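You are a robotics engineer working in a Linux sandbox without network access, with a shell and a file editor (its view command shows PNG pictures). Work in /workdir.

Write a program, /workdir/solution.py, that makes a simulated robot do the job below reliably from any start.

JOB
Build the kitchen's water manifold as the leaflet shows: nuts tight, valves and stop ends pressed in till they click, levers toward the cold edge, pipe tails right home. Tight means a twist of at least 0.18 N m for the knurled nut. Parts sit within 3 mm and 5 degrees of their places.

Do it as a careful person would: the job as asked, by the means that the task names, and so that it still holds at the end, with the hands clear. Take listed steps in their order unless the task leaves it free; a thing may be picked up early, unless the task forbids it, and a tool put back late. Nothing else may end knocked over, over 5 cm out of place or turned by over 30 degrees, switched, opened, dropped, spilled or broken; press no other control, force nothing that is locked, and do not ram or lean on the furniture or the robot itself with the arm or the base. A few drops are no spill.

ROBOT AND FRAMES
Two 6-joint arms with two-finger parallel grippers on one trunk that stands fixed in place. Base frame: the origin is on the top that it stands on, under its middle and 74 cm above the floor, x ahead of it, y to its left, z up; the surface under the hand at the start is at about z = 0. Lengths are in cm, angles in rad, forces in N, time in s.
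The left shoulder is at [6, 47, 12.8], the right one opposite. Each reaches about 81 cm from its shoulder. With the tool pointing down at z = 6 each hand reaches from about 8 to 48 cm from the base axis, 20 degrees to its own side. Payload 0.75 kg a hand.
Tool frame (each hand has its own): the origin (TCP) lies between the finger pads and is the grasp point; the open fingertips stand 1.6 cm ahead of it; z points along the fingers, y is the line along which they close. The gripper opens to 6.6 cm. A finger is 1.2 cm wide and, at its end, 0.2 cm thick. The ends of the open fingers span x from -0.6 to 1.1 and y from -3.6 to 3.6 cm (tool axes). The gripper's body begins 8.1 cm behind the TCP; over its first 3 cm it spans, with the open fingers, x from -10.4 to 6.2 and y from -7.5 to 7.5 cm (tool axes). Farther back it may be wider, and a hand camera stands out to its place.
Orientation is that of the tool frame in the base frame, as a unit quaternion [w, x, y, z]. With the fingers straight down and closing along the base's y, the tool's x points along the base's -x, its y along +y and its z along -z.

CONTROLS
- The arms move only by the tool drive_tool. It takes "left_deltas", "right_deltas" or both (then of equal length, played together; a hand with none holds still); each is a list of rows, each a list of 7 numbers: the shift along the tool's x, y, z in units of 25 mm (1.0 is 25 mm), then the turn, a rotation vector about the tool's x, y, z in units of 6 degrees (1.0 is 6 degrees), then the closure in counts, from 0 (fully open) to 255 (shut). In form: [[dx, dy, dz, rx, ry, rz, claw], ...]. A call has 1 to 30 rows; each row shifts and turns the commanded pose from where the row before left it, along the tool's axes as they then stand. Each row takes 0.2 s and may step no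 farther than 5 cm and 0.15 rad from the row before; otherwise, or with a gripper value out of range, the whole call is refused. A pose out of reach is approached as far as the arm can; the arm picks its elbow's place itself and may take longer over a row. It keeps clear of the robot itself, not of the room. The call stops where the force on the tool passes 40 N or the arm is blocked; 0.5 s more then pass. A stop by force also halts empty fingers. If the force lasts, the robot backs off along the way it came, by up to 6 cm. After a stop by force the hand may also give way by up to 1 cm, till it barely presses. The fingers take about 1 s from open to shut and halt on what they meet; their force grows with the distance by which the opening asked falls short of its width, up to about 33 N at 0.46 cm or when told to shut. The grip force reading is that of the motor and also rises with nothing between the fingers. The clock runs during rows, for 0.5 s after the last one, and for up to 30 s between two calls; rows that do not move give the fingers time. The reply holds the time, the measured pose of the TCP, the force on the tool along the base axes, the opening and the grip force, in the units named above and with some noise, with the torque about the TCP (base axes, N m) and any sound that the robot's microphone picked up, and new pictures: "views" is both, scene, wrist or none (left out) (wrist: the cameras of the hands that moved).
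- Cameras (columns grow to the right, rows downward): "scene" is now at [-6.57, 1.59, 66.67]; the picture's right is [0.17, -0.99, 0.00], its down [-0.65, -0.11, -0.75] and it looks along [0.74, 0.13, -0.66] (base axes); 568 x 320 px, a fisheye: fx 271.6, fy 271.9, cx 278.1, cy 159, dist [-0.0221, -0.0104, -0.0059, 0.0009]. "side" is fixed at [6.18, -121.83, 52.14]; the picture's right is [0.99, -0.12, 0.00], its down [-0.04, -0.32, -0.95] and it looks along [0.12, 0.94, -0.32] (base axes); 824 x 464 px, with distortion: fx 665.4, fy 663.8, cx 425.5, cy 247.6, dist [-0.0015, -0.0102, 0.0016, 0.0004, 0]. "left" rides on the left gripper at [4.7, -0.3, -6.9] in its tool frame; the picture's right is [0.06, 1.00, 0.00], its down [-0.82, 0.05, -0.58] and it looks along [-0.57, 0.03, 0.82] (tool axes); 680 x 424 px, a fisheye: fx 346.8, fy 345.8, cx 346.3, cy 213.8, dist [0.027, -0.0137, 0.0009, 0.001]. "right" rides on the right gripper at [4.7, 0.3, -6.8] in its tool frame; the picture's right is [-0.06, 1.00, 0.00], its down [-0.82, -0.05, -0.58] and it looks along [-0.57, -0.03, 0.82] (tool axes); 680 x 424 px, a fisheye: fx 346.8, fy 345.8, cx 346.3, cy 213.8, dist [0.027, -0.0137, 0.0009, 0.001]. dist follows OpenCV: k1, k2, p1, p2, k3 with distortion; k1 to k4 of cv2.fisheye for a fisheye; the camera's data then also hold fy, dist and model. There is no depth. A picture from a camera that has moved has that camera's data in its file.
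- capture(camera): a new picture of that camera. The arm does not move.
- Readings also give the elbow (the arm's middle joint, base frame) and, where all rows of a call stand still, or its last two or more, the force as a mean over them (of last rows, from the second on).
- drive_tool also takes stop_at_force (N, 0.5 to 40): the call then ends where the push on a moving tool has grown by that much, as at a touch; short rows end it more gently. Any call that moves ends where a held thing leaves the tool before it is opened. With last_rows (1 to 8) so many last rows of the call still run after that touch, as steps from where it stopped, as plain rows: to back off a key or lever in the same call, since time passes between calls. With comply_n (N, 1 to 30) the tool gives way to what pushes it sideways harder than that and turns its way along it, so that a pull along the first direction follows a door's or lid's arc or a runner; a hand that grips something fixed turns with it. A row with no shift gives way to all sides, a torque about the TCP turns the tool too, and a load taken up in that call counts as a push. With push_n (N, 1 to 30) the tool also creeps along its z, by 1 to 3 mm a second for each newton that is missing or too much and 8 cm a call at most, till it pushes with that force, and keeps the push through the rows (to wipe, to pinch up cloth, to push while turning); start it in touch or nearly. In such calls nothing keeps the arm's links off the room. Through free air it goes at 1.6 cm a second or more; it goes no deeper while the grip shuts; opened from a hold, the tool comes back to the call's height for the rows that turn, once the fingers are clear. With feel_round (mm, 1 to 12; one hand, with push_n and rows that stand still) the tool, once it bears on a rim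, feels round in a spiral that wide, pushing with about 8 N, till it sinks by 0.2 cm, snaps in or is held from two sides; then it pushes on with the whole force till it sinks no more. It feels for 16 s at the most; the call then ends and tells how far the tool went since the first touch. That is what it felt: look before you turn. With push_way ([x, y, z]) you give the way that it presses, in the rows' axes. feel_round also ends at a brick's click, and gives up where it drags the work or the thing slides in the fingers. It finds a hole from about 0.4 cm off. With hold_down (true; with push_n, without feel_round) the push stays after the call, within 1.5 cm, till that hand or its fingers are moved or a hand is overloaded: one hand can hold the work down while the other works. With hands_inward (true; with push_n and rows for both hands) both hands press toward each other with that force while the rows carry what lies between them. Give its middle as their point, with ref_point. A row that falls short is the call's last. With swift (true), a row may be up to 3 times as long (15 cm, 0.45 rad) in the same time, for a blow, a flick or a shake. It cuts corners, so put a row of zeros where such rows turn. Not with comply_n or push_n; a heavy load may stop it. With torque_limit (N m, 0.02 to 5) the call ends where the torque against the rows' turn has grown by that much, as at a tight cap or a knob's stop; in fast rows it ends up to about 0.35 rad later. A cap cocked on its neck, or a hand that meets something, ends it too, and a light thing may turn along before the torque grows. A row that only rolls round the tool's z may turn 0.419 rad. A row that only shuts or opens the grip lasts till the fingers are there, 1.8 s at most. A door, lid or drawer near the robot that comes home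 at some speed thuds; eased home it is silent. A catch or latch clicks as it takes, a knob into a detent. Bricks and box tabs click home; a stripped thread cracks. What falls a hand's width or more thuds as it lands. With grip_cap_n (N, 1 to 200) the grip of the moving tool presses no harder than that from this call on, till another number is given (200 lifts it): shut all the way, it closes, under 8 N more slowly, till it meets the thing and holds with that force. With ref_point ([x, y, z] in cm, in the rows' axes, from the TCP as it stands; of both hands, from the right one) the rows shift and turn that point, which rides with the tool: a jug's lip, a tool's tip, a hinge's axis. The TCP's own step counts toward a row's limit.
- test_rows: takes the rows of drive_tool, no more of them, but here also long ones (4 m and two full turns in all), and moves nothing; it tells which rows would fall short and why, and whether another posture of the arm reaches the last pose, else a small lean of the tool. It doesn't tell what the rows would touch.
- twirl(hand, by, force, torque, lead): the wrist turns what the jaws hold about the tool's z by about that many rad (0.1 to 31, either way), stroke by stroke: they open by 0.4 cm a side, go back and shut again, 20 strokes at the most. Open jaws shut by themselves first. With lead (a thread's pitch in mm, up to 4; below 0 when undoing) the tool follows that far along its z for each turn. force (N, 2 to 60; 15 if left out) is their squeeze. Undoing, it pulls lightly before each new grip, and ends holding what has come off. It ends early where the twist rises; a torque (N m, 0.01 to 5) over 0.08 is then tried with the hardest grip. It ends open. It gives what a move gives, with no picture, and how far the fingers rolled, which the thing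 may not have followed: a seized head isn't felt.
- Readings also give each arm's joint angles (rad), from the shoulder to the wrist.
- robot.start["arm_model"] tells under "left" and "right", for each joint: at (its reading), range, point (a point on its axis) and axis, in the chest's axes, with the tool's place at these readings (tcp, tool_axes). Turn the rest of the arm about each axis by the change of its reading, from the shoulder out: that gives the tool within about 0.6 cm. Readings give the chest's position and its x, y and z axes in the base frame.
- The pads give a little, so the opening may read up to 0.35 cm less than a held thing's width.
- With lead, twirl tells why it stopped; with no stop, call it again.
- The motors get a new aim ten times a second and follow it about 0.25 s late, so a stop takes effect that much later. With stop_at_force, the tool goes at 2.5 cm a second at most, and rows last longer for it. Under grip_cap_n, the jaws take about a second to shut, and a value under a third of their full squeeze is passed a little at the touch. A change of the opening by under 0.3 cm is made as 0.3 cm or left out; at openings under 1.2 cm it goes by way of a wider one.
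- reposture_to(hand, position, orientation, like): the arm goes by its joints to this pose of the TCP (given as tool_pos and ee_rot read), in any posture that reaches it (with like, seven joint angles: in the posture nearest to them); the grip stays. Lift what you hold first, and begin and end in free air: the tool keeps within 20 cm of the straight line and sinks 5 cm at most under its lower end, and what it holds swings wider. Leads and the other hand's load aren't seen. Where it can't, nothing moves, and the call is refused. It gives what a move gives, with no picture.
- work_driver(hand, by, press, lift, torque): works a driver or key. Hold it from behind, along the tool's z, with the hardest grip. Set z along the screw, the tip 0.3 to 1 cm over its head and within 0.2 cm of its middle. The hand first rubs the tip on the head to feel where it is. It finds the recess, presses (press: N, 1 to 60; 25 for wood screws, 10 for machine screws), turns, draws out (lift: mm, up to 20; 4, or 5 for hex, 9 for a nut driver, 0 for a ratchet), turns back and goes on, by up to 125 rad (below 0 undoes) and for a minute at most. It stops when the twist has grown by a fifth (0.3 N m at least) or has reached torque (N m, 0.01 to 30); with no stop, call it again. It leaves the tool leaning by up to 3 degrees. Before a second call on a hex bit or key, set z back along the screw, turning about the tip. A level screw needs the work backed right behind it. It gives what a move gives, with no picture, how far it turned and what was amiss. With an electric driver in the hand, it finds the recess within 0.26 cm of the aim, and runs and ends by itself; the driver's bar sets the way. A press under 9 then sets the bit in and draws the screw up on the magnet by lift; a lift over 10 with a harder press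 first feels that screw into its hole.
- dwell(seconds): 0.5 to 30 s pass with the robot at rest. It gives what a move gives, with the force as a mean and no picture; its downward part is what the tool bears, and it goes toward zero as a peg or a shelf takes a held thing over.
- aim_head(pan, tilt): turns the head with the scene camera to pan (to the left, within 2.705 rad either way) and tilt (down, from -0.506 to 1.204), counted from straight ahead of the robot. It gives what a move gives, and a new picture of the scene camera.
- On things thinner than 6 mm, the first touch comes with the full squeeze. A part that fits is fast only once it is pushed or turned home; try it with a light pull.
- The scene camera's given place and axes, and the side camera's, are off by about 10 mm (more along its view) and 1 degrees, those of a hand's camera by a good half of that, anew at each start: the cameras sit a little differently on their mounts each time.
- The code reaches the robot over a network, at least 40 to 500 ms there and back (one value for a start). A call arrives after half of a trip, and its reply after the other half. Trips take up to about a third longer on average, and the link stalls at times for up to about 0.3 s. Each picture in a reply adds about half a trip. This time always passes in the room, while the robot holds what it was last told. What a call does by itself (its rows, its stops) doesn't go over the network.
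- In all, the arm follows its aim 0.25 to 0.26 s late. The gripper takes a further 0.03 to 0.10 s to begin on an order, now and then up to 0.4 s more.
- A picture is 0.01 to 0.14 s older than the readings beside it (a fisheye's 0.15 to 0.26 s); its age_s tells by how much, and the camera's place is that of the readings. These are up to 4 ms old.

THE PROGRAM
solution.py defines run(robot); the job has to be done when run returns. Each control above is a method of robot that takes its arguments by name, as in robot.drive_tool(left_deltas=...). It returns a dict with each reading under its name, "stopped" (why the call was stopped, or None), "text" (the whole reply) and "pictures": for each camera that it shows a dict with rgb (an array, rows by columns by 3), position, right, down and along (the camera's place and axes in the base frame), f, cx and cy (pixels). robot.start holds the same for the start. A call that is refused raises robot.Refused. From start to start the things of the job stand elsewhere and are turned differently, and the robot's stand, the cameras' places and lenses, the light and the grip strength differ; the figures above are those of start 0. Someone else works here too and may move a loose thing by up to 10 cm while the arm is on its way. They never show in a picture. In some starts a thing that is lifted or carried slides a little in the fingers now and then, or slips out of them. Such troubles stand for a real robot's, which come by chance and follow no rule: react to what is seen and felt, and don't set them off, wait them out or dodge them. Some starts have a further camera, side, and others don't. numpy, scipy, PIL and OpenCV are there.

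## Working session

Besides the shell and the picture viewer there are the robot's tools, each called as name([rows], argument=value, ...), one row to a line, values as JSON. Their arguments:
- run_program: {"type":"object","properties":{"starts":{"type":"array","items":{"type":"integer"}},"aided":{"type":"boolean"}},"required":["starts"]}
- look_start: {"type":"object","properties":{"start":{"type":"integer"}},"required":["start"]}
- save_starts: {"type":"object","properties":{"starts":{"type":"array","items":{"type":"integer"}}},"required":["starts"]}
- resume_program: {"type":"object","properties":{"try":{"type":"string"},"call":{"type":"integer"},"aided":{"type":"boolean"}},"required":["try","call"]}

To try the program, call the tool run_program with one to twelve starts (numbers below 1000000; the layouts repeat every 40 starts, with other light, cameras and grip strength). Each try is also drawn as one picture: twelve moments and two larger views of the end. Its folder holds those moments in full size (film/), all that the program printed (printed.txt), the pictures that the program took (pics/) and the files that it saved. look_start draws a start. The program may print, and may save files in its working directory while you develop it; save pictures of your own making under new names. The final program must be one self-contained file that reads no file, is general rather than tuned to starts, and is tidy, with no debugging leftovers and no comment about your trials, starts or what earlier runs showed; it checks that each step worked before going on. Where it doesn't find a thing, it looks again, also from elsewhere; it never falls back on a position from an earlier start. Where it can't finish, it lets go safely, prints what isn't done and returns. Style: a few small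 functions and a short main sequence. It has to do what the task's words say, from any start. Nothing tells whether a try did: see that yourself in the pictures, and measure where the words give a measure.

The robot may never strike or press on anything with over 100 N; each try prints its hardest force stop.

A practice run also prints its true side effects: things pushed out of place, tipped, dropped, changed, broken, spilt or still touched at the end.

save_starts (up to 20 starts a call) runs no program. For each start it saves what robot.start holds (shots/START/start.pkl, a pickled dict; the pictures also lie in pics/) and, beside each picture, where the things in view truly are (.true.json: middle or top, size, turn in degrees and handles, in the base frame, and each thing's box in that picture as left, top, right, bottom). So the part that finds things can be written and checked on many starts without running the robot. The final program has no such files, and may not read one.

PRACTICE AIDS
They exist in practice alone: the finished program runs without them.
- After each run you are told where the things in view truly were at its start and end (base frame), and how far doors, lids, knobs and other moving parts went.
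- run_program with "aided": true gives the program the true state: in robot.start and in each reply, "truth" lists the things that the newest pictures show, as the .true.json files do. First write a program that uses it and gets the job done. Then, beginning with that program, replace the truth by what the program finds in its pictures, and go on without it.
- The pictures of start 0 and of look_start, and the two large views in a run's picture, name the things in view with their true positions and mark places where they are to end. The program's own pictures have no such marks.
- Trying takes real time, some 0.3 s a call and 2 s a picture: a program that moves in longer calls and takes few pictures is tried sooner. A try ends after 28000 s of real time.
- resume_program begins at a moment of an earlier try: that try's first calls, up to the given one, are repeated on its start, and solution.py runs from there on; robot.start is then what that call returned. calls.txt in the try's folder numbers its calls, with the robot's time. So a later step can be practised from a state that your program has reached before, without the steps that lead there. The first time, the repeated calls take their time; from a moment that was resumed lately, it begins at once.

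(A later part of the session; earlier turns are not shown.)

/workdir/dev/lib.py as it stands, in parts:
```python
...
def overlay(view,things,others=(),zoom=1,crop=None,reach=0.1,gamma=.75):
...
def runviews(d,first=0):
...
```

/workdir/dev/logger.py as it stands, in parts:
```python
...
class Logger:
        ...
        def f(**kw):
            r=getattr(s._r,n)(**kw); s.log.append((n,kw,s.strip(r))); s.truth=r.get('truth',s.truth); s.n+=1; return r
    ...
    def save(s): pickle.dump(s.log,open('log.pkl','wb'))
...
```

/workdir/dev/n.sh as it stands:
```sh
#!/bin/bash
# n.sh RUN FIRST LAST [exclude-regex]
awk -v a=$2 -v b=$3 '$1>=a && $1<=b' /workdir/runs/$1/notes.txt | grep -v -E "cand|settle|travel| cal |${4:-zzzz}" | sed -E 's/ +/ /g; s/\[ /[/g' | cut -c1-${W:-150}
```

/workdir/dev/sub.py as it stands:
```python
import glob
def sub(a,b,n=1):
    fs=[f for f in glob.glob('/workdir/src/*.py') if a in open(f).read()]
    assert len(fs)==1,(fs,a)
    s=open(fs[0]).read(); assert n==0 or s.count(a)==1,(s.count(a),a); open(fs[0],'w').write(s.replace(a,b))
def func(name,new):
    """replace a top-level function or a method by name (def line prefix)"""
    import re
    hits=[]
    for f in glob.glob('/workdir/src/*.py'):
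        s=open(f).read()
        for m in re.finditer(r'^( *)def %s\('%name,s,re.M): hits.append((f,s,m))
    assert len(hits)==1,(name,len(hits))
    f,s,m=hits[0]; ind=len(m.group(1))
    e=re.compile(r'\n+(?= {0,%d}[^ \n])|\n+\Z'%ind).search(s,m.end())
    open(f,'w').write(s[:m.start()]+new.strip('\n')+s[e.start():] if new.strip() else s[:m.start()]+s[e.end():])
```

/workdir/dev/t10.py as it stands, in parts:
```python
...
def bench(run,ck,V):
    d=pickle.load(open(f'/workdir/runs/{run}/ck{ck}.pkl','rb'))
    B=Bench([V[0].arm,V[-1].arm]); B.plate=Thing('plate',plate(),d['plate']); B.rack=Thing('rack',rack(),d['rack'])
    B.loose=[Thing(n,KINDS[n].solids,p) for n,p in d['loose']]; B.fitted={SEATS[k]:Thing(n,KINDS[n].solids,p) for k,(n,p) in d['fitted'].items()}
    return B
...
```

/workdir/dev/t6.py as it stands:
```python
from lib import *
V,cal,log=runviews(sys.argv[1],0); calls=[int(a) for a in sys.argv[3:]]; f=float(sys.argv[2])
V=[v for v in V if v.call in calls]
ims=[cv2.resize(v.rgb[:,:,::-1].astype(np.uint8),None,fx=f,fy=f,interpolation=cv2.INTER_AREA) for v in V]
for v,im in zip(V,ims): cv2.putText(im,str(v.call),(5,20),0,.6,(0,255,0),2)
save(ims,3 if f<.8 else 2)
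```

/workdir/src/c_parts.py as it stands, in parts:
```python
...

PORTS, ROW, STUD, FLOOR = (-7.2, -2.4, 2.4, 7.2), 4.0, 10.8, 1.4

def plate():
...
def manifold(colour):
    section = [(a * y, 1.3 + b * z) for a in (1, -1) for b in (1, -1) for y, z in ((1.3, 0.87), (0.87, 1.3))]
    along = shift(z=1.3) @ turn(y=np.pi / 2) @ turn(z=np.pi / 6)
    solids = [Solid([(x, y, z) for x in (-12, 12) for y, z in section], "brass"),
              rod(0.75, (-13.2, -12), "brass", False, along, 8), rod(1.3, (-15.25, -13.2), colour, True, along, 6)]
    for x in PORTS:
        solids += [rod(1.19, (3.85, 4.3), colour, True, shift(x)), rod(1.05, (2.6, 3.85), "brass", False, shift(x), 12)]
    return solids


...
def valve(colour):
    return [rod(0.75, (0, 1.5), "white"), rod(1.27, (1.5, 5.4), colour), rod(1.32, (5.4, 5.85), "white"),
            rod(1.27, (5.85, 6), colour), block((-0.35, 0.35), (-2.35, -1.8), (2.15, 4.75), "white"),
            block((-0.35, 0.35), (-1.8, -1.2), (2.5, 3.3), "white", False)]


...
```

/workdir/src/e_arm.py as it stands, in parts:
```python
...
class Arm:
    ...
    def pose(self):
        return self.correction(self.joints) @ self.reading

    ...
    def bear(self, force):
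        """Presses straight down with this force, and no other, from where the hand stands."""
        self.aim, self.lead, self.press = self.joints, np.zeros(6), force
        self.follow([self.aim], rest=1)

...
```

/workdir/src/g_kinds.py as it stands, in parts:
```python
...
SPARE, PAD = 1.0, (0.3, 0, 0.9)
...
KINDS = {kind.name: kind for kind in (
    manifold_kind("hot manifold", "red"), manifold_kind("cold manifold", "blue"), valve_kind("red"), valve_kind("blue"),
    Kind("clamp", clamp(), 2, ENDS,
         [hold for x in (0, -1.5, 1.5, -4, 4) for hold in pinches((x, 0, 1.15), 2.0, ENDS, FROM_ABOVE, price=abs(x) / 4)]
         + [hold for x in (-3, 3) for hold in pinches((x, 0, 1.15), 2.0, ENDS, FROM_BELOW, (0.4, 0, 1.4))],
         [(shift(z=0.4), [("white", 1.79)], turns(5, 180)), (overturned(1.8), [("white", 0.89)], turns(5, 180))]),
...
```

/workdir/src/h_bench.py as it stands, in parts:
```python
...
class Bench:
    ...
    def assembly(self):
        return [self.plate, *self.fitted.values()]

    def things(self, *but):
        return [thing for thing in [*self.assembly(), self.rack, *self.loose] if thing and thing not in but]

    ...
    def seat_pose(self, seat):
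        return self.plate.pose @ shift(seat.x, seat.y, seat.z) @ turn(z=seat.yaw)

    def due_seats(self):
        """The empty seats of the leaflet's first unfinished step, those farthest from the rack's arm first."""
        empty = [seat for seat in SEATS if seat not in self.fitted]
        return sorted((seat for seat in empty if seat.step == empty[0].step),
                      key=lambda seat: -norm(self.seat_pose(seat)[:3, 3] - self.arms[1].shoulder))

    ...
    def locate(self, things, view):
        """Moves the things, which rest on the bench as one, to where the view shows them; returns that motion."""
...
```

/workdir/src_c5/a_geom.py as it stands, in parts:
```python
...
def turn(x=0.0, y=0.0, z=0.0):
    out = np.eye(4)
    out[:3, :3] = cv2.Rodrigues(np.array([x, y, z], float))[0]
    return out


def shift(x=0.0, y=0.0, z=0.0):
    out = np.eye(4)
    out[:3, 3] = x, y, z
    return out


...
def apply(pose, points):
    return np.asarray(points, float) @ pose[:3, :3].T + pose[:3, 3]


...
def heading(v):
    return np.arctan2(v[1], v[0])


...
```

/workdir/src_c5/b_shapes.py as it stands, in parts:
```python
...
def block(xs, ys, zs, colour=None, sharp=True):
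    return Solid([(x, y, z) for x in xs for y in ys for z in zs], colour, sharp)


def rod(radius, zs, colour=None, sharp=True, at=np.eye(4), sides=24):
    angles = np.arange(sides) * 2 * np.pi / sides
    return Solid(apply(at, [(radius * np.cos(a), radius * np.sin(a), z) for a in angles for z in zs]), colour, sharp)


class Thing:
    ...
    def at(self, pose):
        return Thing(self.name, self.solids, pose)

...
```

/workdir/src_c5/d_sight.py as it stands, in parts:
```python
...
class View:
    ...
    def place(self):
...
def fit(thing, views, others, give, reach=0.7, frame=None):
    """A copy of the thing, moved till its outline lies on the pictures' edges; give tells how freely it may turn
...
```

```bash
cd /workdir; W=120 dev/n.sh 026_start6 541 581 "spot|locate"; W=120 dev/n.sh 026_start6 722 760 "spot"; cd dev; python3 t6.py 026_start6 0.6 733 735 745 754 760 580
```

```text
541 RESULT red valve 2.4 4.0 0.86 68 [-0.39 0. 0.18 -0. 0.01 0.13]
541 checkpoint 7 t=1384 cpu=145
541 plan red valve 1.25 right lean 16.04 [25.96 10.75 4.34] False
550 gripped 2.46 [0.13 0.19 0.39 -0.01 -0.05 0.03] [0.04 -0.14 0.39 -0.09 -0.1 0.12]
553 held 0.78 190 [-0.05 -1.79 0.8 0.12 -0.01 0.03]
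555 held 0.79 187 [0.11 -0.09 0.51 -0.01 0. -0.04]
560 lower 0 [0.24 0.3 0.09 -0.05 0.03 1.35] [7.5 22.8 4.8] 
561 lower 0 [0.6 0.1 0.09 0.01 0.08 1.2 ] [7.3 22. 5.9] 
562 lower 0 [0.75 0.05 0.09 0.01 0.08 1.19] [3.2 9.5 1.3] 
563 lower 4 [0.76 0.03 0.16 0.02 0.07 1.1 ] [7.8 22.1 9.1] 
564 lower 8 [0.75 0.03 0.16 0. 0.04 1.1 ] [2.7 5.9 4.3] 
565 lower 12 [0.45 0.15 0.09 -0.06 -0.08 1.08] [4.4 11.7 9.3] 
568 held 0.83 175 [0.23 -2.6 1.07 0.02 0.01 -0.02]
573 lower 0 [0.38 -0.01 0.04 -0.19 -0.17 1.26] [9.7 23.8 4.5] 
574 lower 0 [0.74 -0.21 0.05 -0.19 -0.15 1.24] [9.3 21.7 7. ] 
575 lower 4 [0.94 -0.36 0.05 -0.18 -0.14 1.24] [8.3 22.2 8. ] 
576 lower 8 [0.94 -0.36 0.05 -0.19 -0.16 1.25] [4.7 10.1 5.8] 
577 lower 12 [0.94 -0.38 0.21 -0.19 -0.19 1.26] [8.9 21.5 14.2] 
580 held 0.83 168 [0.3 -6.1 0.63 0.14 0.01 -0.13]
580 MISHAP the red valve has slid in the fingers
580 checkpoint 7 t=1461 cpu=148
722 locate plate 0.65 652 [-0.34 -0.25 0.01 -0.14 -0.02 -0.03]
722 RESULT red valve -2.4 4.0 0.82 62 [-1.07 -0.24 0.71 0.03 0.01 0.12]
722 checkpoint 8 t=1777 cpu=184
722 plan red valve 0.8 right lean 8.01 [21.2 10.02 4.38] False
731 gripped 2.51 [-0.21 -0.09 0.07 0.09 0.03 0.09] [-0.19 0.24 0.06 0.09 0.11 0.18]
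734 held 0.87 162 [0.17 -0.95 0.13 -0.14 0.01 -0.1 ]
734 locate plate 0.71 346 [0.09 -0.19 -0.01 0.08 0.15 0.03]
736 held 0.84 153 [0.22 0.43 0.11 0.02 0.01 -0.05]
736 locate plate 0.75 493 [-0.14 -0.04 0. 0.01 -0.06 -0.05]
740 lower 0 [-0.39 -0.03 -0.29 -0.01 -0.11 1.38] [1.9 7.4 1.9] 
741 lower 0 [0.29 -0.29 -0.11 0.08 -0. 1.13] [5.6 23.4 6.2] 
742 lower 0 [0.29 -0.29 -0.11 0.07 -0.01 1.14] [2.8 15.3 3.2] 
743 lower 4 [0.6 -0.41 -0.35 0.08 0.02 1.04] [2.3 10.6 3.7] 
744 lower 8 [0.71 -0.38 -0.35 0.07 0.01 1.04] [3.9 16.3 9. ] 
745 lower 12 [0.56 -0.3 -0.35 0.04 -0.03 1.04] [-2.2 -5.4 3. ] 
748 held 0.83 143 [-0.03 0.97 -0.13 0.03 0.03 0.02]
748 locate plate 0.75 493 [0.1 -0.02 -0.08 0.04 0.01 0.07]
751 lower 0 [-0.27 0.21 -0.23 -0.03 -0.14 1.35] [5.5 17.9 3. ] 
752 lower 0 [0.06 -0.04 -0.33 0.08 0. 1.04] [5. 22.1 5.8] 
753 lower 0 [0.17 0. -0.32 0.08 0.01 1.02] [6.1 21.9 7.1] 
754 lower 4 [0.53 0. -0.3 0.08 0.01 0.97] [1.9 9.2 3.3] 
755 lower 8 [0.53 -0. -0.3 0.08 -0.01 0.95] [4.4 17.8 9.4] 
756 lower 12 [0.53 -0. -0.3 0.06 -0.01 0.88] [-1.2 -2.7 2.8] 
760 locate plate 0.6 452 [0.01 -0.25 0.03 0.06 0.02 -0.05]
760 RESULT red valve -7.2 4.0 0.28 41 [0.02 -0.06 0.17 -0.09 -0.04 0.96]
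760 MISHAP the red valve is not in its seat
760 checkpoint 8 t=1850 cpu=188
```

View /workdir/out/a.png

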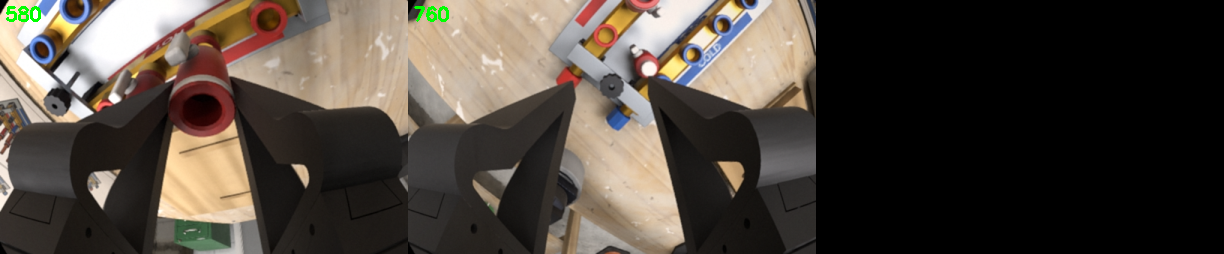

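```bash
cd /workdir; cat > dev/slid.py <<'E'
import sys,re,numpy as np
for run in sys.argv[1:]:
    prev='';out=[];n=0
    for l in open(f'/workdir/runs/{run}/notes.txt'):
        t=l.replace('[',' ').replace(']',' ').split()
        if t[1]=='plan': name=t[2]
        if t[1]=='held':
            v=np.array(t[4:10],float)
            if prev=='gripped': n+=1
            if prev in('gripped','held') and (abs(v[:3]).max()>3 or abs(v[3:]).max()>.35): out.append(f'{t[0]} {name} {prev[0]} s{t[2]} {v.round(1).tolist()}')
        if t[1] in('gripped','held','lower'): prev=t[1]
        if t[1]=='STOP' and 'left the tool' in l: out.append(f'{t[0]} {name} LEFT')
    print(run,n,*out,sep='\n   ')
E
python3 dev/slid.py 024_start{0,17,29,6} 025_start6 026_start{0,17,29,6,8}
```

```text
024_start0
   7
   400 nut LEFT
   454 nut LEFT
   505 nut LEFT
024_start17
   1
   103 hot h s0.87 [0.2, -11.9, 0.5, 0.0, 0.0, 0.2]
024_start29
   9
   240 clamp g s0.76 [-0.1, 2.7, -0.2, -0.0, -0.0, 0.4]
   380 nut LEFT
   433 nut g s0.57 [0.2, 0.1, -0.2, 0.3, 0.0, 0.5]
   437 nut LEFT
   504 nut h s0.59 [0.1, 0.9, -0.1, 0.2, 0.0, 0.4]
   508 nut LEFT
   560 nut g s0.66 [0.1, 0.0, -0.1, 0.1, 0.0, -0.4]
024_start6
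   23
   575 blue g s0.87 [1.0, 5.6, -0.1, 0.0, 0.1, -0.1]
   772 pipe g s0.64 [0.4, -10.6, 0.5, -0.2, 0.1, -0.7]
   861 pipe h s0.61 [0.3, 0.4, 0.7, 0.2, 0.0, -0.4]
   863 pipe h s0.6 [-0.2, 0.0, -0.4, -0.2, -0.0, 0.4]
   1122 pipe h s0.61 [0.3, -23.3, 0.4, -0.4, 0.0, -0.6]
   1130 pipe h s0.74 [0.0, -0.7, -0.0, 0.6, 0.0, 0.4]Traceback (most recent call last):
  File "/workdir/dev/slid.py", line 6, in <module>
    if t[1]=='plan': name=t[2]
       ~^^^
IndexError: list index out of range
```

```bash
cd /workdir; sed -i "s/        if t\[1\]=='plan': name=t\[2\]/        if len(t)<2: continue\n        if t[1]=='plan': name=t[2]/" dev/slid.py; python3 dev/slid.py 025_start6 026_start{0,17,29,6,8}; W=120 dev/n.sh 026_start29 1337 1426 "spot|locate" | head -60; cat runs/026_start29/printed.txt | tail -5 | cut -c1-300
```

```text
025_start6
   1
026_start0
   8
   597 nut g s0.61 [0.0, -1.3, -0.0, -0.2, -0.0, 0.6]
   615 nut g s0.42 [-0.0, -1.0, -0.0, -0.0, 0.0, -0.5]
026_start17
   5
026_start29
   23
   130 clamp LEFT
   1063 red g s0.84 [0.2, -4.4, 0.2, 0.0, -0.0, 0.6]
   1317 stop g s0.73 [0.1, -3.2, -0.0, 0.0, -0.0, -0.0]
026_start6
   14
   134 clamp g s0.87 [-0.0, 0.7, -0.2, -0.1, 0.0, 0.4]
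   848 blue g s0.84 [0.3, 4.4, 0.0, 0.1, 0.0, -0.1]
026_start8
   6
1337 RESULT stop end 7.2 -4.0 0.86 37 [-0.03 0.19 0.24 -0.09 0.04 -0.12]
1337 checkpoint 14 t=2992 cpu=437
1337 plan pipe 1.65 right lean 16.03 [36.04 6.11 8.29] False
1344 gripped 1.36 [-0.12 0.1 0.16 0.05 0.06 0.05] [-0.01 -0. 0.15 0.04 0.03 0.15]
1347 held 0.87 111 [-0.12 -1.37 0.17 -0.18 -0.04 -0.15]
1349 held 0.91 113 [-0.02 -0.05 -0.01 0.05 0.04 -0.02]
1352 lower 0 [0.01 0.19 0.1 0.07 0. 2.23] [10.1 18.3 4.7] 
1353 lower 0 [0.13 -0.05 0.22 0.14 0.05 1.99] [11.6 19.8 7.1] 
1354 lower 0 [0.26 -0.26 0.21 0.14 0.05 1.99] [10.8 20.1 9.2] 
1355 lower 4 [0.39 -0.37 0.1 0.16 -0.01 1.97] [3.9 6.7 4. ] 
1358 held 0.87 112 [-0.08 -0. 0.13 0.08 -0.03 0.22]
1364 lower 0 [-0.17 0.15 0.12 -0.29 -0.09 2.3 ] [13.5 22.2 5.5] 
1365 lower 0 [0.09 -0.3 0.14 -0.06 0.09 1.97] [3.5 6. 4. ] 
1366 lower 0 [0.19 -0.3 0.24 -0.08 0.1 1.83] [3.3 5. -0.2] 
1367 lower 0 [0.19 -0.3 0.25 -0.09 0.09 1.84] [5.6 12.1 1.6] 
1368 lower 4 [0.32 -0.52 0.23 -0.11 0.09 1.83] [2. 3. 1.] 
1371 held 0.82 112 [0.09 0.64 -0.12 0.03 0.01 -0.05]
1376 lower 0 [0.17 -0.04 0.25 -0.01 -0.1 1.9 ] [12. 22.6 7. ] 
1377 lower 0 [0.78 -0.7 0.29 0.04 -0.08 1.91] [10.1 19.7 10.7] 
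1378 lower 4 [0.8 -0.81 0.28 0.02 -0.1 1.89] [10.5 19.3 10.4] 
1381 held 0.91 113 [-0.09 -0.18 0.11 -0.03 -0.04 0.04]
1383 lower 0 [0.04 0.03 0.04 -0.1 -0.02 1.78] [12. 22.3 6.9] 
1384 lower 0 [0.56 -0.74 -0.09 0.02 0.06 1.65] [10.9 18.6 7.9] 
1385 lower 0 [0.67 -0.86 0.06 0.01 0.06 1.64] [12. 21. 9.8] 
1386 lower 4 [0.67 -0.97 0.04 -0.02 0.04 1.62] [-1.2 -3. 1.1] 
1389 held 0.86 111 [-0.02 -1.35 0. -0. 0.05 0. ]
1395 lower 0 [0.99 -1.03 -0.47 -0.17 -0.1 3.21] [-10.7 -19.9 -7.1] 
1396 lower 4 [0.93 -0.71 -0.11 -0.15 -0.11 2.86] [-7.2 -12.5 -4. ] 
1397 lower 4 [0.81 -0.49 -0.11 -0.17 -0.14 2.7 ] [-8.6 -14.7 -4.8] 
1398 lower 4 [0.81 -0.49 -0.11 -0.16 -0.15 2.7 ] [-8.5 -13.5 -4.9] 
1401 held 0.84 107 [0.16 -9.19 -0.17 0.03 0.02 -0.2 ]
1401 MISHAP the pipe has slid in the fingers
1401 checkpoint 14 t=3099 cpu=447
1405 plan pipe 3.71 right lean 4.4 [38.4 -43.05 0.8 ] False
1407 held 0.67 107 [0.06 0.01 0.03 0.01 0.01 0.12]
1409 held 0.77 106 [0.09 -1.18 -0.04 -0.05 0.01 -0.04]
1411 lower 0 [0. 0.33 -0.25 0.09 0.01 1.86] [1.7 0.3 6.9] 
1412 lower 0 [0.56 -0.41 -0.25 0.35 0.17 1.81] [4.8 0.5 19.1] 
1413 lower 4 [0.54 -0.82 -0.27 0.45 0.18 1.77] [6.2 0.8 21.5] 
1416 held 0.76 109 [0.05 4.07 -0.03 -0.04 -0.01 -0.07]
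1420 lower 0 [0.11 0.07 -0.13 0.07 0.07 1.78] [3.1 1.1 14. ] 
1421 lower 0 [0.73 -0.76 -0.13 0.45 0.29 1.73] [2.7 0.8 20.3] 
1424 held 0.82 111 [-0.04 5.05 0.03 -0.04 -0.03 -0.04]
1424 MISHAP the pipe has slid in the fingers
1424 checkpoint 14 t=3139 cpu=449
Trying again: the blue valve is not home
Trying again: the pipe has slid in the fingers
Trying again: the pipe has slid in the fingers
The manifold is built.
calls 1710 cpu 475
```

```bash
cd /workdir; cat dev/tries.py; python3 dev/tries.py 026_start29 700 1800 | cut -c1-170; python3 dev/tries.py 026_start6 420 1000 | cut -c1-170
```

```text
import re,sys
import numpy as np
run=sys.argv[1]; a=int(sys.argv[2]) if len(sys.argv)>2 else 0; b=int(sys.argv[3]) if len(sys.argv)>3 else 1e9
seq=[]
def flush():
    global seq
    if seq:
        free=[s for s in seq if s[0]==0]
        f=lambda s:'%+.2f %+.2f z%.2f'%tuple(s[1][3:])
        print('     ',f(seq[0]),'|',f(free[-1]) if free else '','|',f(seq[-1]),'F%d'%seq[-1][0],'snap' if seq[-1][2] else '')
    seq=[]
for l in open(f'/workdir/runs/{run}/notes.txt'):
    m=re.match(r'(\d+) +(\w+)',l)
    if not m or not a<=int(m[1])<=b: continue
    if m[2]=='lower':
        v=[float(x) for x in re.findall(r'-?\d+\.\d*(?:e-?\d+)?',l)]; seq.append((v[0],v[1:7],'snap' in l))
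    elif m[2] in('plan','held','MISHAP','RESULT'):
        flush()
        if m[2]!='held': print(re.sub(' +',' ',l.strip())[:90])
700 RESULT nut 10.8 0 0.75 46 [-0.01 -0.17 -0.48 -0.17 -0.03 0.39]
700 plan red valve 1.27 right lean 15.82 [36.17 6.17 4.27] False
      +0.03 +1.93 z11.50 |  | -0.03 +0.89 z6.20 F0 
725 RESULT red valve -7.2 4.0 0.82 82 [ 0.68 1.04 -0.09 0.13 -0.19 1.12]
      -0.11 -1.45 z10.90 |  | -0.12 -0.94 z12.10 F0 
745 RESULT red valve -7.2 4.0 0.83 82 [ 1.05 0.33 -1.48 0.12 -0.3 0.64]
745 MISHAP the red valve is not home
782 plan red valve 0.03 left lean 0.21 [35.99 6.1 4.41] False
      -0.18 +0.42 z-2.40 |  | -0.13 +0.23 z-2.30 F0 
799 RESULT red valve -7.2 4.0 0.7 59 [-0.03 0.69 -1.05 0.02 -0.33 0.63]
      +0.16 -0.67 z0.50 |  | +0.09 -0.47 z7.70 F0 
817 RESULT red valve -7.2 4.0 0.72 45 [-0.23 0.48 -1.64 0.2 -0.28 0.39]
817 MISHAP the red valve is not home
855 plan red valve 0.28 left lean 0.14 [36.01 6.2 4.24] False
      +0.04 +0.53 z6.90 |  | +0.05 +0.52 z-1.60 F0 
871 RESULT red valve -7.2 4.0 0.88 73 [ 0.74 -1.14 -1.22 -0.17 0.03 0.61]
      +0.01 -0.91 z2.10 |  | +0.11 -0.47 z5.50 F0 
885 RESULT red valve -7.2 4.0 0.9 63 [-0.04 -1.07 -1.55 -0.07 -0.02 0.15]
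885 plan red valve 0.48 right lean 7.84 [36.91 1.47 4.32] False
      +0.01 +1.87 z11.80 |  | +0.03 +1.01 z5.10 F0 
      -0.07 +1.50 z-3.00 |  | +0.01 +0.44 z9.00 F0 
925 RESULT red valve -2.4 4.0 0.85 76 [-0.47 0.33 0.71 -0.01 -0.09 0.67]
      -0.06 -1.05 z8.10 |  | -0.08 -0.61 z11.50 F0 
942 RESULT red valve -2.4 4.0 0.73 54 [ 0.55 0.69 -1.44 0.02 -0.14 0.29]
942 MISHAP the red valve is not home
979 plan red valve 0.41 left lean 7.86 [36.88 1.38 4.34] False
      +0.04 +0.48 z6.50 |  | +0.03 +0.47 z5.00 F0 
996 RESULT red valve -2.4 4.0 0.81 83 [ 0.36 -0.27 -4.82 -0.23 -0.1 0.71]
      -0.08 -0.53 z0.60 |  | -0.03 -0.48 z5.80 F0 
1009 RESULT red valve -2.4 4.0 0.74 64 [ 0.87 -0.52 -2.69 -0.3 -0.15 0.2 ]
1009 plan blue valve 0.46 right lean 8.24 [28.13 4.7 4.24] False
      +0.04 +1.52 z1.70 | +0.04 +1.52 z1.70 | +0.17 +0.34 z5.20 F0 
1040 RESULT blue valve -7.2 -4.0 0.89 77 [-0.73 -0.38 -0.58 -0.09 0.04 0.46]
      +0.01 -0.76 z2.00 |  | -0.04 -0.43 z5.60 F0 
1053 RESULT blue valve -7.2 -4.0 0.83 78 [ 0.06 0.93 -1.96 -0.02 -0.03 0.18]
1053 plan red valve 0.03 right lean 0.59 [37.73 -3.27 4.2 ] False
1063 MISHAP the red valve has slid in the fingers
1067 plan red valve 0.44 right lean 4.16 [37.73 -3.27 4.2 ] False
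      -0.06 +1.17 z5.10 |  | -0.01 +0.53 z-2.30 F0 
1086 RESULT red valve 2.4 4.0 0.85 70 [-0.76 -0.04 -0.49 0.03 -0.16 0.74]
      -0.05 -1.26 z4.40 |  | -0.02 -0.62 z13.10 F0 
1101 RESULT red valve 2.4 4.0 0.82 66 [-0.5 -0.05 -0.07 0.01 -0.08 0.11]
1101 plan blue valve 0.07 right lean 0.25 [29.05 0.04 4.32] False
      -0.01 +2.09 z7.10 |  | -0.07 +0.52 z2.40 F0 
1127 RESULT blue valve -2.4 -4.0 0.83 70 [ 0.18 -0.16 -0.8 0. -0.03 0.58]
      -0.14 -1.32 z0.70 |  | -0.08 -0.93 z1.40 F0 
1142 RESULT blue valve -2.4 -4.0 0.75 66 [ 0.43 0.39 -1.9 0.04 -0.14 0.14]
1142 plan blue valve 3.59 right lean 41.31 [32. 0. 22.] True
1167 plan blue valve 0.59 left lean 7.75 [29.9 -4.72 4.19] False
      -0.06 +1.27 z7.00 |  | -0.04 +0.66 z6.30 F0 
1185 RESULT blue valve 2.4 -4.0 0.79 43 [ 0.29 0.22 1.01 -0.11 -0.03 0.6 ]
      +0.13 -0.64 z8.40 |  | +0.13 -0.64 z7.90 F0 
1201 RESULT blue valve 2.4 -4.0 0.85 42 [-0.08 -0.17 -0.16 -0.3 0.04 0.29]
1201 MISHAP the blue valve is not home
1238 plan blue valve 0.12 right lean 0.12 [29.89 -4.69 4.19] False
      -0.15 +0.13 z3.60 |  | -0.15 +0.09 z-1.30 F0 
1254 RESULT blue valve 2.4 -4.0 0.8 71 [-0.47 0.51 -0.34 -0.1 -0.1 0.22]
      +0.07 -0.34 z1.90 |  | +0.16 -0.16 z3.40 F0 snap
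1263 RESULT blue valve 2.4 -4.0 0.77 66 [-0.58 -0.02 1.02 -0.1 -0.03 0.04]
1263 plan stop end 0.03 right lean 0.42 [38.61 -8.01 4.25] False
      +0.00 +1.80 z7.70 |  | +0.11 +0.00 z5.60 F0 
1293 RESULT stop end 7.2 4.0 0.88 37 [ 0.08 -0.02 -0.62 -0.05 0.03 -0.06]
      -0.00 -0.23 z8.10 |  | -0.08 -0.16 z2.10 F0 
1307 RESULT stop end 7.2 4.0 0.83 37 [ 0.33 -0.04 2.63 -0.07 0.03 -0.19]
1307 plan stop end 0.13 right lean 0.16 [30.76 -9.45 4.31] False
      +0.05 +1.86 z-0.80 |  | +0.09 +0.07 z4.30 F0 snap
1337 RESULT stop end 7.2 -4.0 0.86 37 [-0.03 0.19 0.24 -0.09 0.04 -0.12]
1337 plan pipe 1.65 right lean 16.03 [36.04 6.11 8.29] False
      +0.00 +2.23 z10.10 |  | -0.01 +1.97 z3.90 F0 
      -0.09 +2.30 z13.50 |  | +0.09 +1.83 z2.00 F0 
      -0.10 +1.90 z12.00 |  | -0.10 +1.89 z10.50 F0 
      -0.02 +1.78 z12.00 |  | +0.04 +1.62 z-1.20 F0 
      -0.10 +3.21 z-10.70 |  | -0.15 +2.70 z-8.50 F0 
1401 MISHAP the pipe has slid in the fingers
1405 plan pipe 3.71 right lean 4.4 [ 38.4 -43.05 0.8 ] False
      +0.01 +1.86 z1.70 | +0.01 +1.86 z1.70 | +0.18 +1.77 z6.20 F0 
      +0.07 +1.78 z3.10 |  | +0.29 +1.73 z2.70 F0 
1424 MISHAP the pipe has slid in the fingers
1428 plan pipe 0.39 right lean 12.7 [36.93 1.25 8.34] False
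      +0.03 +2.88 z2.60 |  | +0.04 +2.09 z7.40 F0 
      +0.06 +2.60 z10.00 |  | +0.02 +2.10 z2.10 F0 
      +0.08 +2.18 z3.70 |  | +0.23 +0.28 z5.80 F0 
1467 RESULT pipe -2.4 4.0 0.86 60 [-0.26 -0.44 5.09 -0.11 0.08 0.22]
      -0.10 -1.02 z3.10 |  | -0.05 -0.25 z6.60 F0 
1482 RESULT pipe -2.4 4.0 0.58 50 [ 0.33 -0.6 2.28 -0.12 -0.23 -0.15]
1482 plan pipe 1.5 right lean 17.2 [36.02 6.06 8.19] False
      +0.05 +2.51 z10.60 |  | +0.15 -0.07 z7.00 F0 
1513 RESULT pipe -7.2 4.0 0.87 56 [ 0.22 -0.43 6.77 -0.28 0.05 -0.17]
1523 RESULT pipe -7.2 4.0 0.82 44 [ 0.15 -0.4 7.27 -0.23 0.09 -0.05]
1523 plan pipe 0.49 right lean 9.04 [28.12 4.66 8.24] False
      +0.10 +2.08 z7.80 |  | +0.07 +0.03 z6.60 F0 
1548 RESULT pipe -7.2 -4.0 0.88 54 [ 0.02 -0.13 0.07 -0.05 -0.02 -0.05]
      -0.10 -0.08 z9.70 |  | -0.00 -0.07 z8.80 F0 
1560 RESULT pipe -7.2 -4.0 0.82 45 [ 0.12 -0.04 -1.2 0.02 -0.06 -0.07]
1560 plan pipe 0.28 right lean 0.39 [37.69 -3.23 8.29] False
      -0.11 +2.11 z10.30 |  | -0.03 +0.04 z0.10 F0 
1591 RESULT pipe 2.4 4.0 0.81 49 [ 0.66 -0.16 -4.28 0.05 -0.13 0.02]
      -0.02 -0.40 z12.60 |  | -0.08 +0.00 z11.90 F0 
1609 RESULT pipe 2.4 4.0 0.84 39 [ 0.71 0.01 -5.11 0.01 -0.13 -0.1 ]
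1609 plan pipe 0.08 right lean 0.22 [29.08 0.07 8.31] False
      -0.04 +2.41 z4.30 |  | +0.07 +0.06 z3.80 F0 
1636 RESULT pipe -2.4 -4.0 0.82 50 [ 0.05 0.07 8.89 -0.05 0.03 -0.02]
      -0.05 -0.09 z9.50 |  | -0.04 -0.08 z8.30 F0 
1652 RESULT pipe -2.4 -4.0 0.79 42 [ 0.36 -0.13 -1.91 -0.02 0.05 -0.05]
1652 plan pipe 0.09 right lean 0.5 [29.84 -4.66 8.28] False
      +0.08 +2.44 z7.60 | +0.06 +2.07 z5.70 | +0.13 -0.04 z4.80 F0 
1683 RESULT pipe 2.4 -4.0 0.7 48 [-0.04 0.24 -0.49 -0.12 0.11 -0.06]
      +0.06 -0.75 z6.80 | +0.06 -0.06 z8.30 | +0.06 -0.06 z8.30 F0 
1703 RESULT pipe 2.4 -4.0 0.79 43 [ 0.01 0.09 5.31 -0.07 0.11 -0.16]
428 RESULT nut -10.8 0 0.74 52 [ 0.08 0.12 -0.99 -0.02 0.03 0.34]
428 plan red valve 1.95 right lean 24.36 [30.87 11.47 4.29] False
      +0.07 -0.16 z1.42 | +0.11 +0.10 z0.58 | +0.13 +0.08 z0.50 F12 
457 RESULT red valve 2.4 4.0 0.86 87 [-1.13 0.72 -0.04 -0.1 -0.17 0.58]
      +0.02 -0.84 z3.60 |  | +0.01 -0.58 z6.70 F0 
473 RESULT red valve 2.4 4.0 0.84 75 [ 0.37 -0.76 -1.88 -0.08 -0.24 0.55]
473 MISHAP the red valve is not home
510 plan red valve 0.07 left lean 0.34 [30.88 11.48 4.25] False
      -0.12 +0.43 z2.90 |  | -0.14 +0.42 z-0.60 F0 
526 RESULT red valve 2.4 4.0 0.87 73 [ 0.8 1.19 3.04 0.06 -0.06 0.59]
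      +0.04 -1.22 z1.00 | +0.03 -0.82 z1.70 | +0.04 -0.43 z3.00 F0 
541 RESULT red valve 2.4 4.0 0.86 68 [-0.39 0. 0.18 -0. 0.01 0.13]
541 plan red valve 1.25 right lean 16.04 [25.96 10.75 4.34] False
      +0.03 +1.35 z7.50 |  | -0.08 +1.08 z4.40 F0 
      -0.17 +1.26 z9.70 |  | -0.19 +1.26 z8.90 F0 
580 MISHAP the red valve has slid in the fingers
584 plan red valve 3.39 right lean 5.22 [ 25.85 -16.45 1.2 ] False
588 MISHAP the rack is not where it was
592 plan red valve 3.64 right lean 4.36 [ 25.8 -16.58 1.18] False
      +0.06 +1.57 z0.20 | +0.04 +1.00 z1.40 | +0.20 +0.06 z-0.10 F0 
608 plan red valve 1.68 right lean 16.01 [26.1 10.89 4.37] False
      -0.02 +1.82 z-2.00 |  | +0.07 +0.40 z0.30 F0 
636 RESULT red valve -2.4 4.0 0.82 82 [-0.82 0.17 -1.32 -0.05 -0.12 0.49]
      -0.09 -0.79 z5.70 |  | -0.17 -0.51 z7.30 F0 
652 RESULT red valve -2.4 4.0 0.88 79 [ 0.18 0.81 -1.26 -0.18 -0.3 0.63]
652 MISHAP the red valve is not home
690 plan red valve 0.74 left lean 0.72 [26.2 10.85 4.32] False
      -0.08 +0.48 z1.80 |  | -0.12 +0.47 z0.00 F0 
706 RESULT red valve -2.4 4.0 0.82 79 [ 0.79 1.48 0.84 -0.16 0.08 0.52]
      +0.03 -1.12 z1.50 | +0.01 -0.67 z0.30 | +0.00 -0.31 z3.20 F0 
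722 RESULT red valve -2.4 4.0 0.82 62 [-1.07 -0.24 0.71 0.03 0.01 0.12]
722 plan red valve 0.8 right lean 8.01 [21.2 10.02 4.38] False
      -0.11 +1.38 z1.90 |  | -0.03 +1.04 z-2.20 F0 
      -0.14 +1.35 z5.50 |  | -0.01 +0.88 z-1.20 F0 
760 RESULT red valve -7.2 4.0 0.28 41 [ 0.02 -0.06 0.17 -0.09 -0.04 0.96]
760 MISHAP the red valve is not in its seat
798 plan blue valve 0.47 right lean 8.4 [32.02 3.7 4.3 ] False
      +0.08 +1.50 z2.90 |  | +0.05 +0.57 z7.30 F0 
825 RESULT blue valve 2.4 -4.0 0.77 82 [-0.37 0.4 1.05 -0.03 -0.02 0.58]
      +0.02 -1.10 z-0.40 | -0.00 -0.62 z6.90 | -0.00 -0.62 z6.90 F0 
838 RESULT blue valve 2.4 -4.0 0.72 78 [ 0.38 -1.1 1.85 -0.06 -0.14 0.33]
838 plan blue valve 0.14 right lean 0.64 [27.22 2.84 4.26] False
      +0.03 +1.85 z7.30 |  | +0.03 +0.64 z5.00 F0 
864 RESULT blue valve -2.4 -4.0 0.86 69 [-0.24 -0.57 0.26 0.08 -0.07 0.78]
      -0.05 -1.27 z2.30 |  | -0.02 -0.67 z7.00 F0 
884 RESULT blue valve -2.4 -4.0 0.84 70 [ 0.98 0.22 0.23 0.09 -0.08 0.67]
884 MISHAP the blue valve is not home
921 plan blue valve 0.26 left lean 1.04 [27.2 3.02 4.19] False
      -0.08 +0.55 z5.10 |  | -0.08 +0.56 z0.60 F0 
938 RESULT blue valve -2.4 -4.0 0.7 75 [-0.31 -0.06 0.62 -0.05 0.12 0.66]
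      -0.01 -0.85 z0.90 |  | +0.02 -0.35 z2.60 F0 
952 RESULT blue valve -2.4 -4.0 0.76 66 [ 0. -0.23 0.37 0.01 0.07 0.13]
952 plan blue valve 2.86 right lean 42.62 [32. 0. 22.] True
978 plan blue valve 0.05 left lean 0.57 [22.37 2.1 4.22] False
      -0.05 +1.71 z1.30 |  | -0.01 +0.75 z-0.10 F0 
997 RESULT blue valve -7.2 -4.0 0.89 67 [ 0.06 -0.2 -1.44 -0.13 0. 0.93]
```

```bash
cd /workdir; cp -r src src_c6
cat > dev/e1.py <<'E'
from sub import *
sub('''rod(1.05, (2.6, 3.85), "brass", False, shift(x), 12)]''','''rod(1.05, (2.6, 3.85), "brass", False, shift(x), 12),
                   rod(BORE, (4.3, 4.31), "hole", True, shift(x))]''')
sub("PORTS, ROW, STUD, FLOOR = (-7.2, -2.4, 2.4, 7.2), 4.0, 10.8, 1.4","PORTS, ROW, STUD, FLOOR, BORE = (-7.2, -2.4, 2.4, 7.2), 4.0, 10.8, 1.4, 0.8")
sub('''            block((-0.35, 0.35), (-1.8, -1.2), (2.5, 3.3), "white", False)]''','''            block((-0.35, 0.35), (-1.8, -1.2), (2.5, 3.3), "white", False), rod(BORE, (6, 6.01), "hole")]''')
E
cd dev; python3 e1.py; cat > t22.py <<'E'
from t10 import *
import re
def mouth_of(site,place):
    holes=[(apply(t.pose,s.middle),t,s) for t in site for s in t.solids if s.colour=='hole' and s.radius>.6]
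    holes=[h for h in holes if norm((h[0]-place[:3,3])[:2])<.8]
    c,t,s=max(holes,key=lambda h:h[0][2])
    return c,t,Thing('mouth',[o for o in t.solids if norm(o.middle-s.middle)<.6],t.pose)
run=sys.argv[1]; V,cal,log=runviews(run,0); N=[l.replace('[',' ').replace(']',' ').split() for l in open(f'/workdir/runs/{run}/notes.txt')]
cks=sorted(int(f.split('ck')[-1][:-4]) for f in glob.glob(f'/workdir/runs/{run}/ck*.pkl'))
ims=[]
for call in map(int,sys.argv[2:]):
    v=[v for v in V if v.call==call][0]; B=bench(run,max(c for c in cks if c<call),V)
    pl=[t for t in N if len(t)>1 and t[1]=='plan' and int(t[0])<call][-1]; p=np.array(pl[-4:-1],float); name=' '.join(pl[2:-8])
    seat=min(B.due_seats(),key=lambda s:norm(B.seat_pose(s)[:3,3]-p)); B.loose=[]
    g=Thing(name,KINDS[name].solids,shift(*(apply(v.tool,PAD)-(0,0,{'pipe':4.5,'stop end':2.35}.get(name,4.4))))@turn(z=heading(B.plate.pose[:,0])))
    g=fit(g,[v],[],(.05,.05,.05,.5,.5,.5),1.0); B.loose=[g]
    import lib; lib.note=lambda *a:None
    B.locate(B.assembly(),v); place=B.seat_pose(seat); c,t,m=mouth_of(B.assembly(),place)
    m=m.at(shift(*(place[:3,3]-c)[:2])@m.pose); f=fit(m,[v],B.things(t),(.002,.002,.002,.2,.2,.02),.4,frame=shift(*c))
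    print(call,name,seat.x,seat.y,'sup %.2f %d'%(f.support,f.seen),'local',(f.pose-m.pose)[:3,3],'part-place',(g.pose-place)[:3,3])
    ims.append(overlay(v,[f],B.things(t),zoom=3,crop=(300,240)))
save(ims,4)
E
python3 t22.py 026_start29 1347 1349 1358 1371 713 736 1537 1538 2>&1 | tail; grep -E "^(15[34]|71|13[12])[0-9] +held" ../runs/026_start29/notes.txt | cut -c1-12 | tr '\n' ' '
```

```text
1347 pipe -7.2 4.0 sup 0.80 64 local [-0.11  0.14 -0.  ] part-place [-0.73 -1.5   7.49]
1349 pipe -7.2 4.0 sup 0.88 67 local [-0.1   0.15 -0.  ] part-place [-0.13 -0.    3.6 ]
1358 pipe -7.2 4.0 sup 0.86 65 local [-0.11  0.09 -0.  ] part-place [-0.1  -0.1   2.74]
1371 pipe -7.2 4.0 sup 0.85 36 local [-0.12  0.1  -0.  ] part-place [-0.78 -0.77  2.97]
713 red valve -7.2 4.0 sup 0.47 31 local [0.06 0.05 0.  ] part-place [-0.01  0.13  2.23]
Traceback (most recent call last):
  File "/workdir/dev/t22.py", line 12, in <module>
    v=[v for v in V if v.call==call][0]; B=bench(run,max(c for c in cks if c<call),V)
      ~~~~~~~~~~~~~~~~~~~~~~~~~~~~~~^^^
IndexError: list index out of range
711   held 0 713   held 0 1317   held  1319   held  1533   held  1535   held  
```

```bash
cd /workdir/dev; python3 t22.py 026_start29 1349 1358 1535 711 713 1317 1319 1533 2>&1 | tail
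```

```text
1349 pipe -7.2 4.0 sup 0.88 67 local [-0.1   0.15 -0.  ] part-place [-0.13 -0.    3.6 ]
1358 pipe -7.2 4.0 sup 0.86 65 local [-0.11  0.09 -0.  ] part-place [-0.1  -0.1   2.74]
1535 pipe -7.2 -4.0 sup 0.80 65 local [-0.03 -0.09 -0.  ] part-place [-0.13  0.08  3.2 ]
711 red valve -7.2 4.0 sup 0.63 46 local [ 0.   -0.04 -0.  ] part-place [0.21 0.04 6.65]
713 red valve -7.2 4.0 sup 0.47 31 local [0.06 0.05 0.  ] part-place [-0.01  0.13  2.23]
1317 stop end 7.2 -4.0 sup 0.74 41 local [-0.03  0.03  0.  ] part-place [0.66 1.54 6.22]
1319 stop end 7.2 -4.0 sup 0.72 24 local [-0.08  0.02  0.  ] part-place [-0.02  0.08  2.56]
1533 pipe -7.2 -4.0 sup 0.84 71 local [-0.02 -0.08  0.  ] part-place [0.05 0.22 7.57]
```

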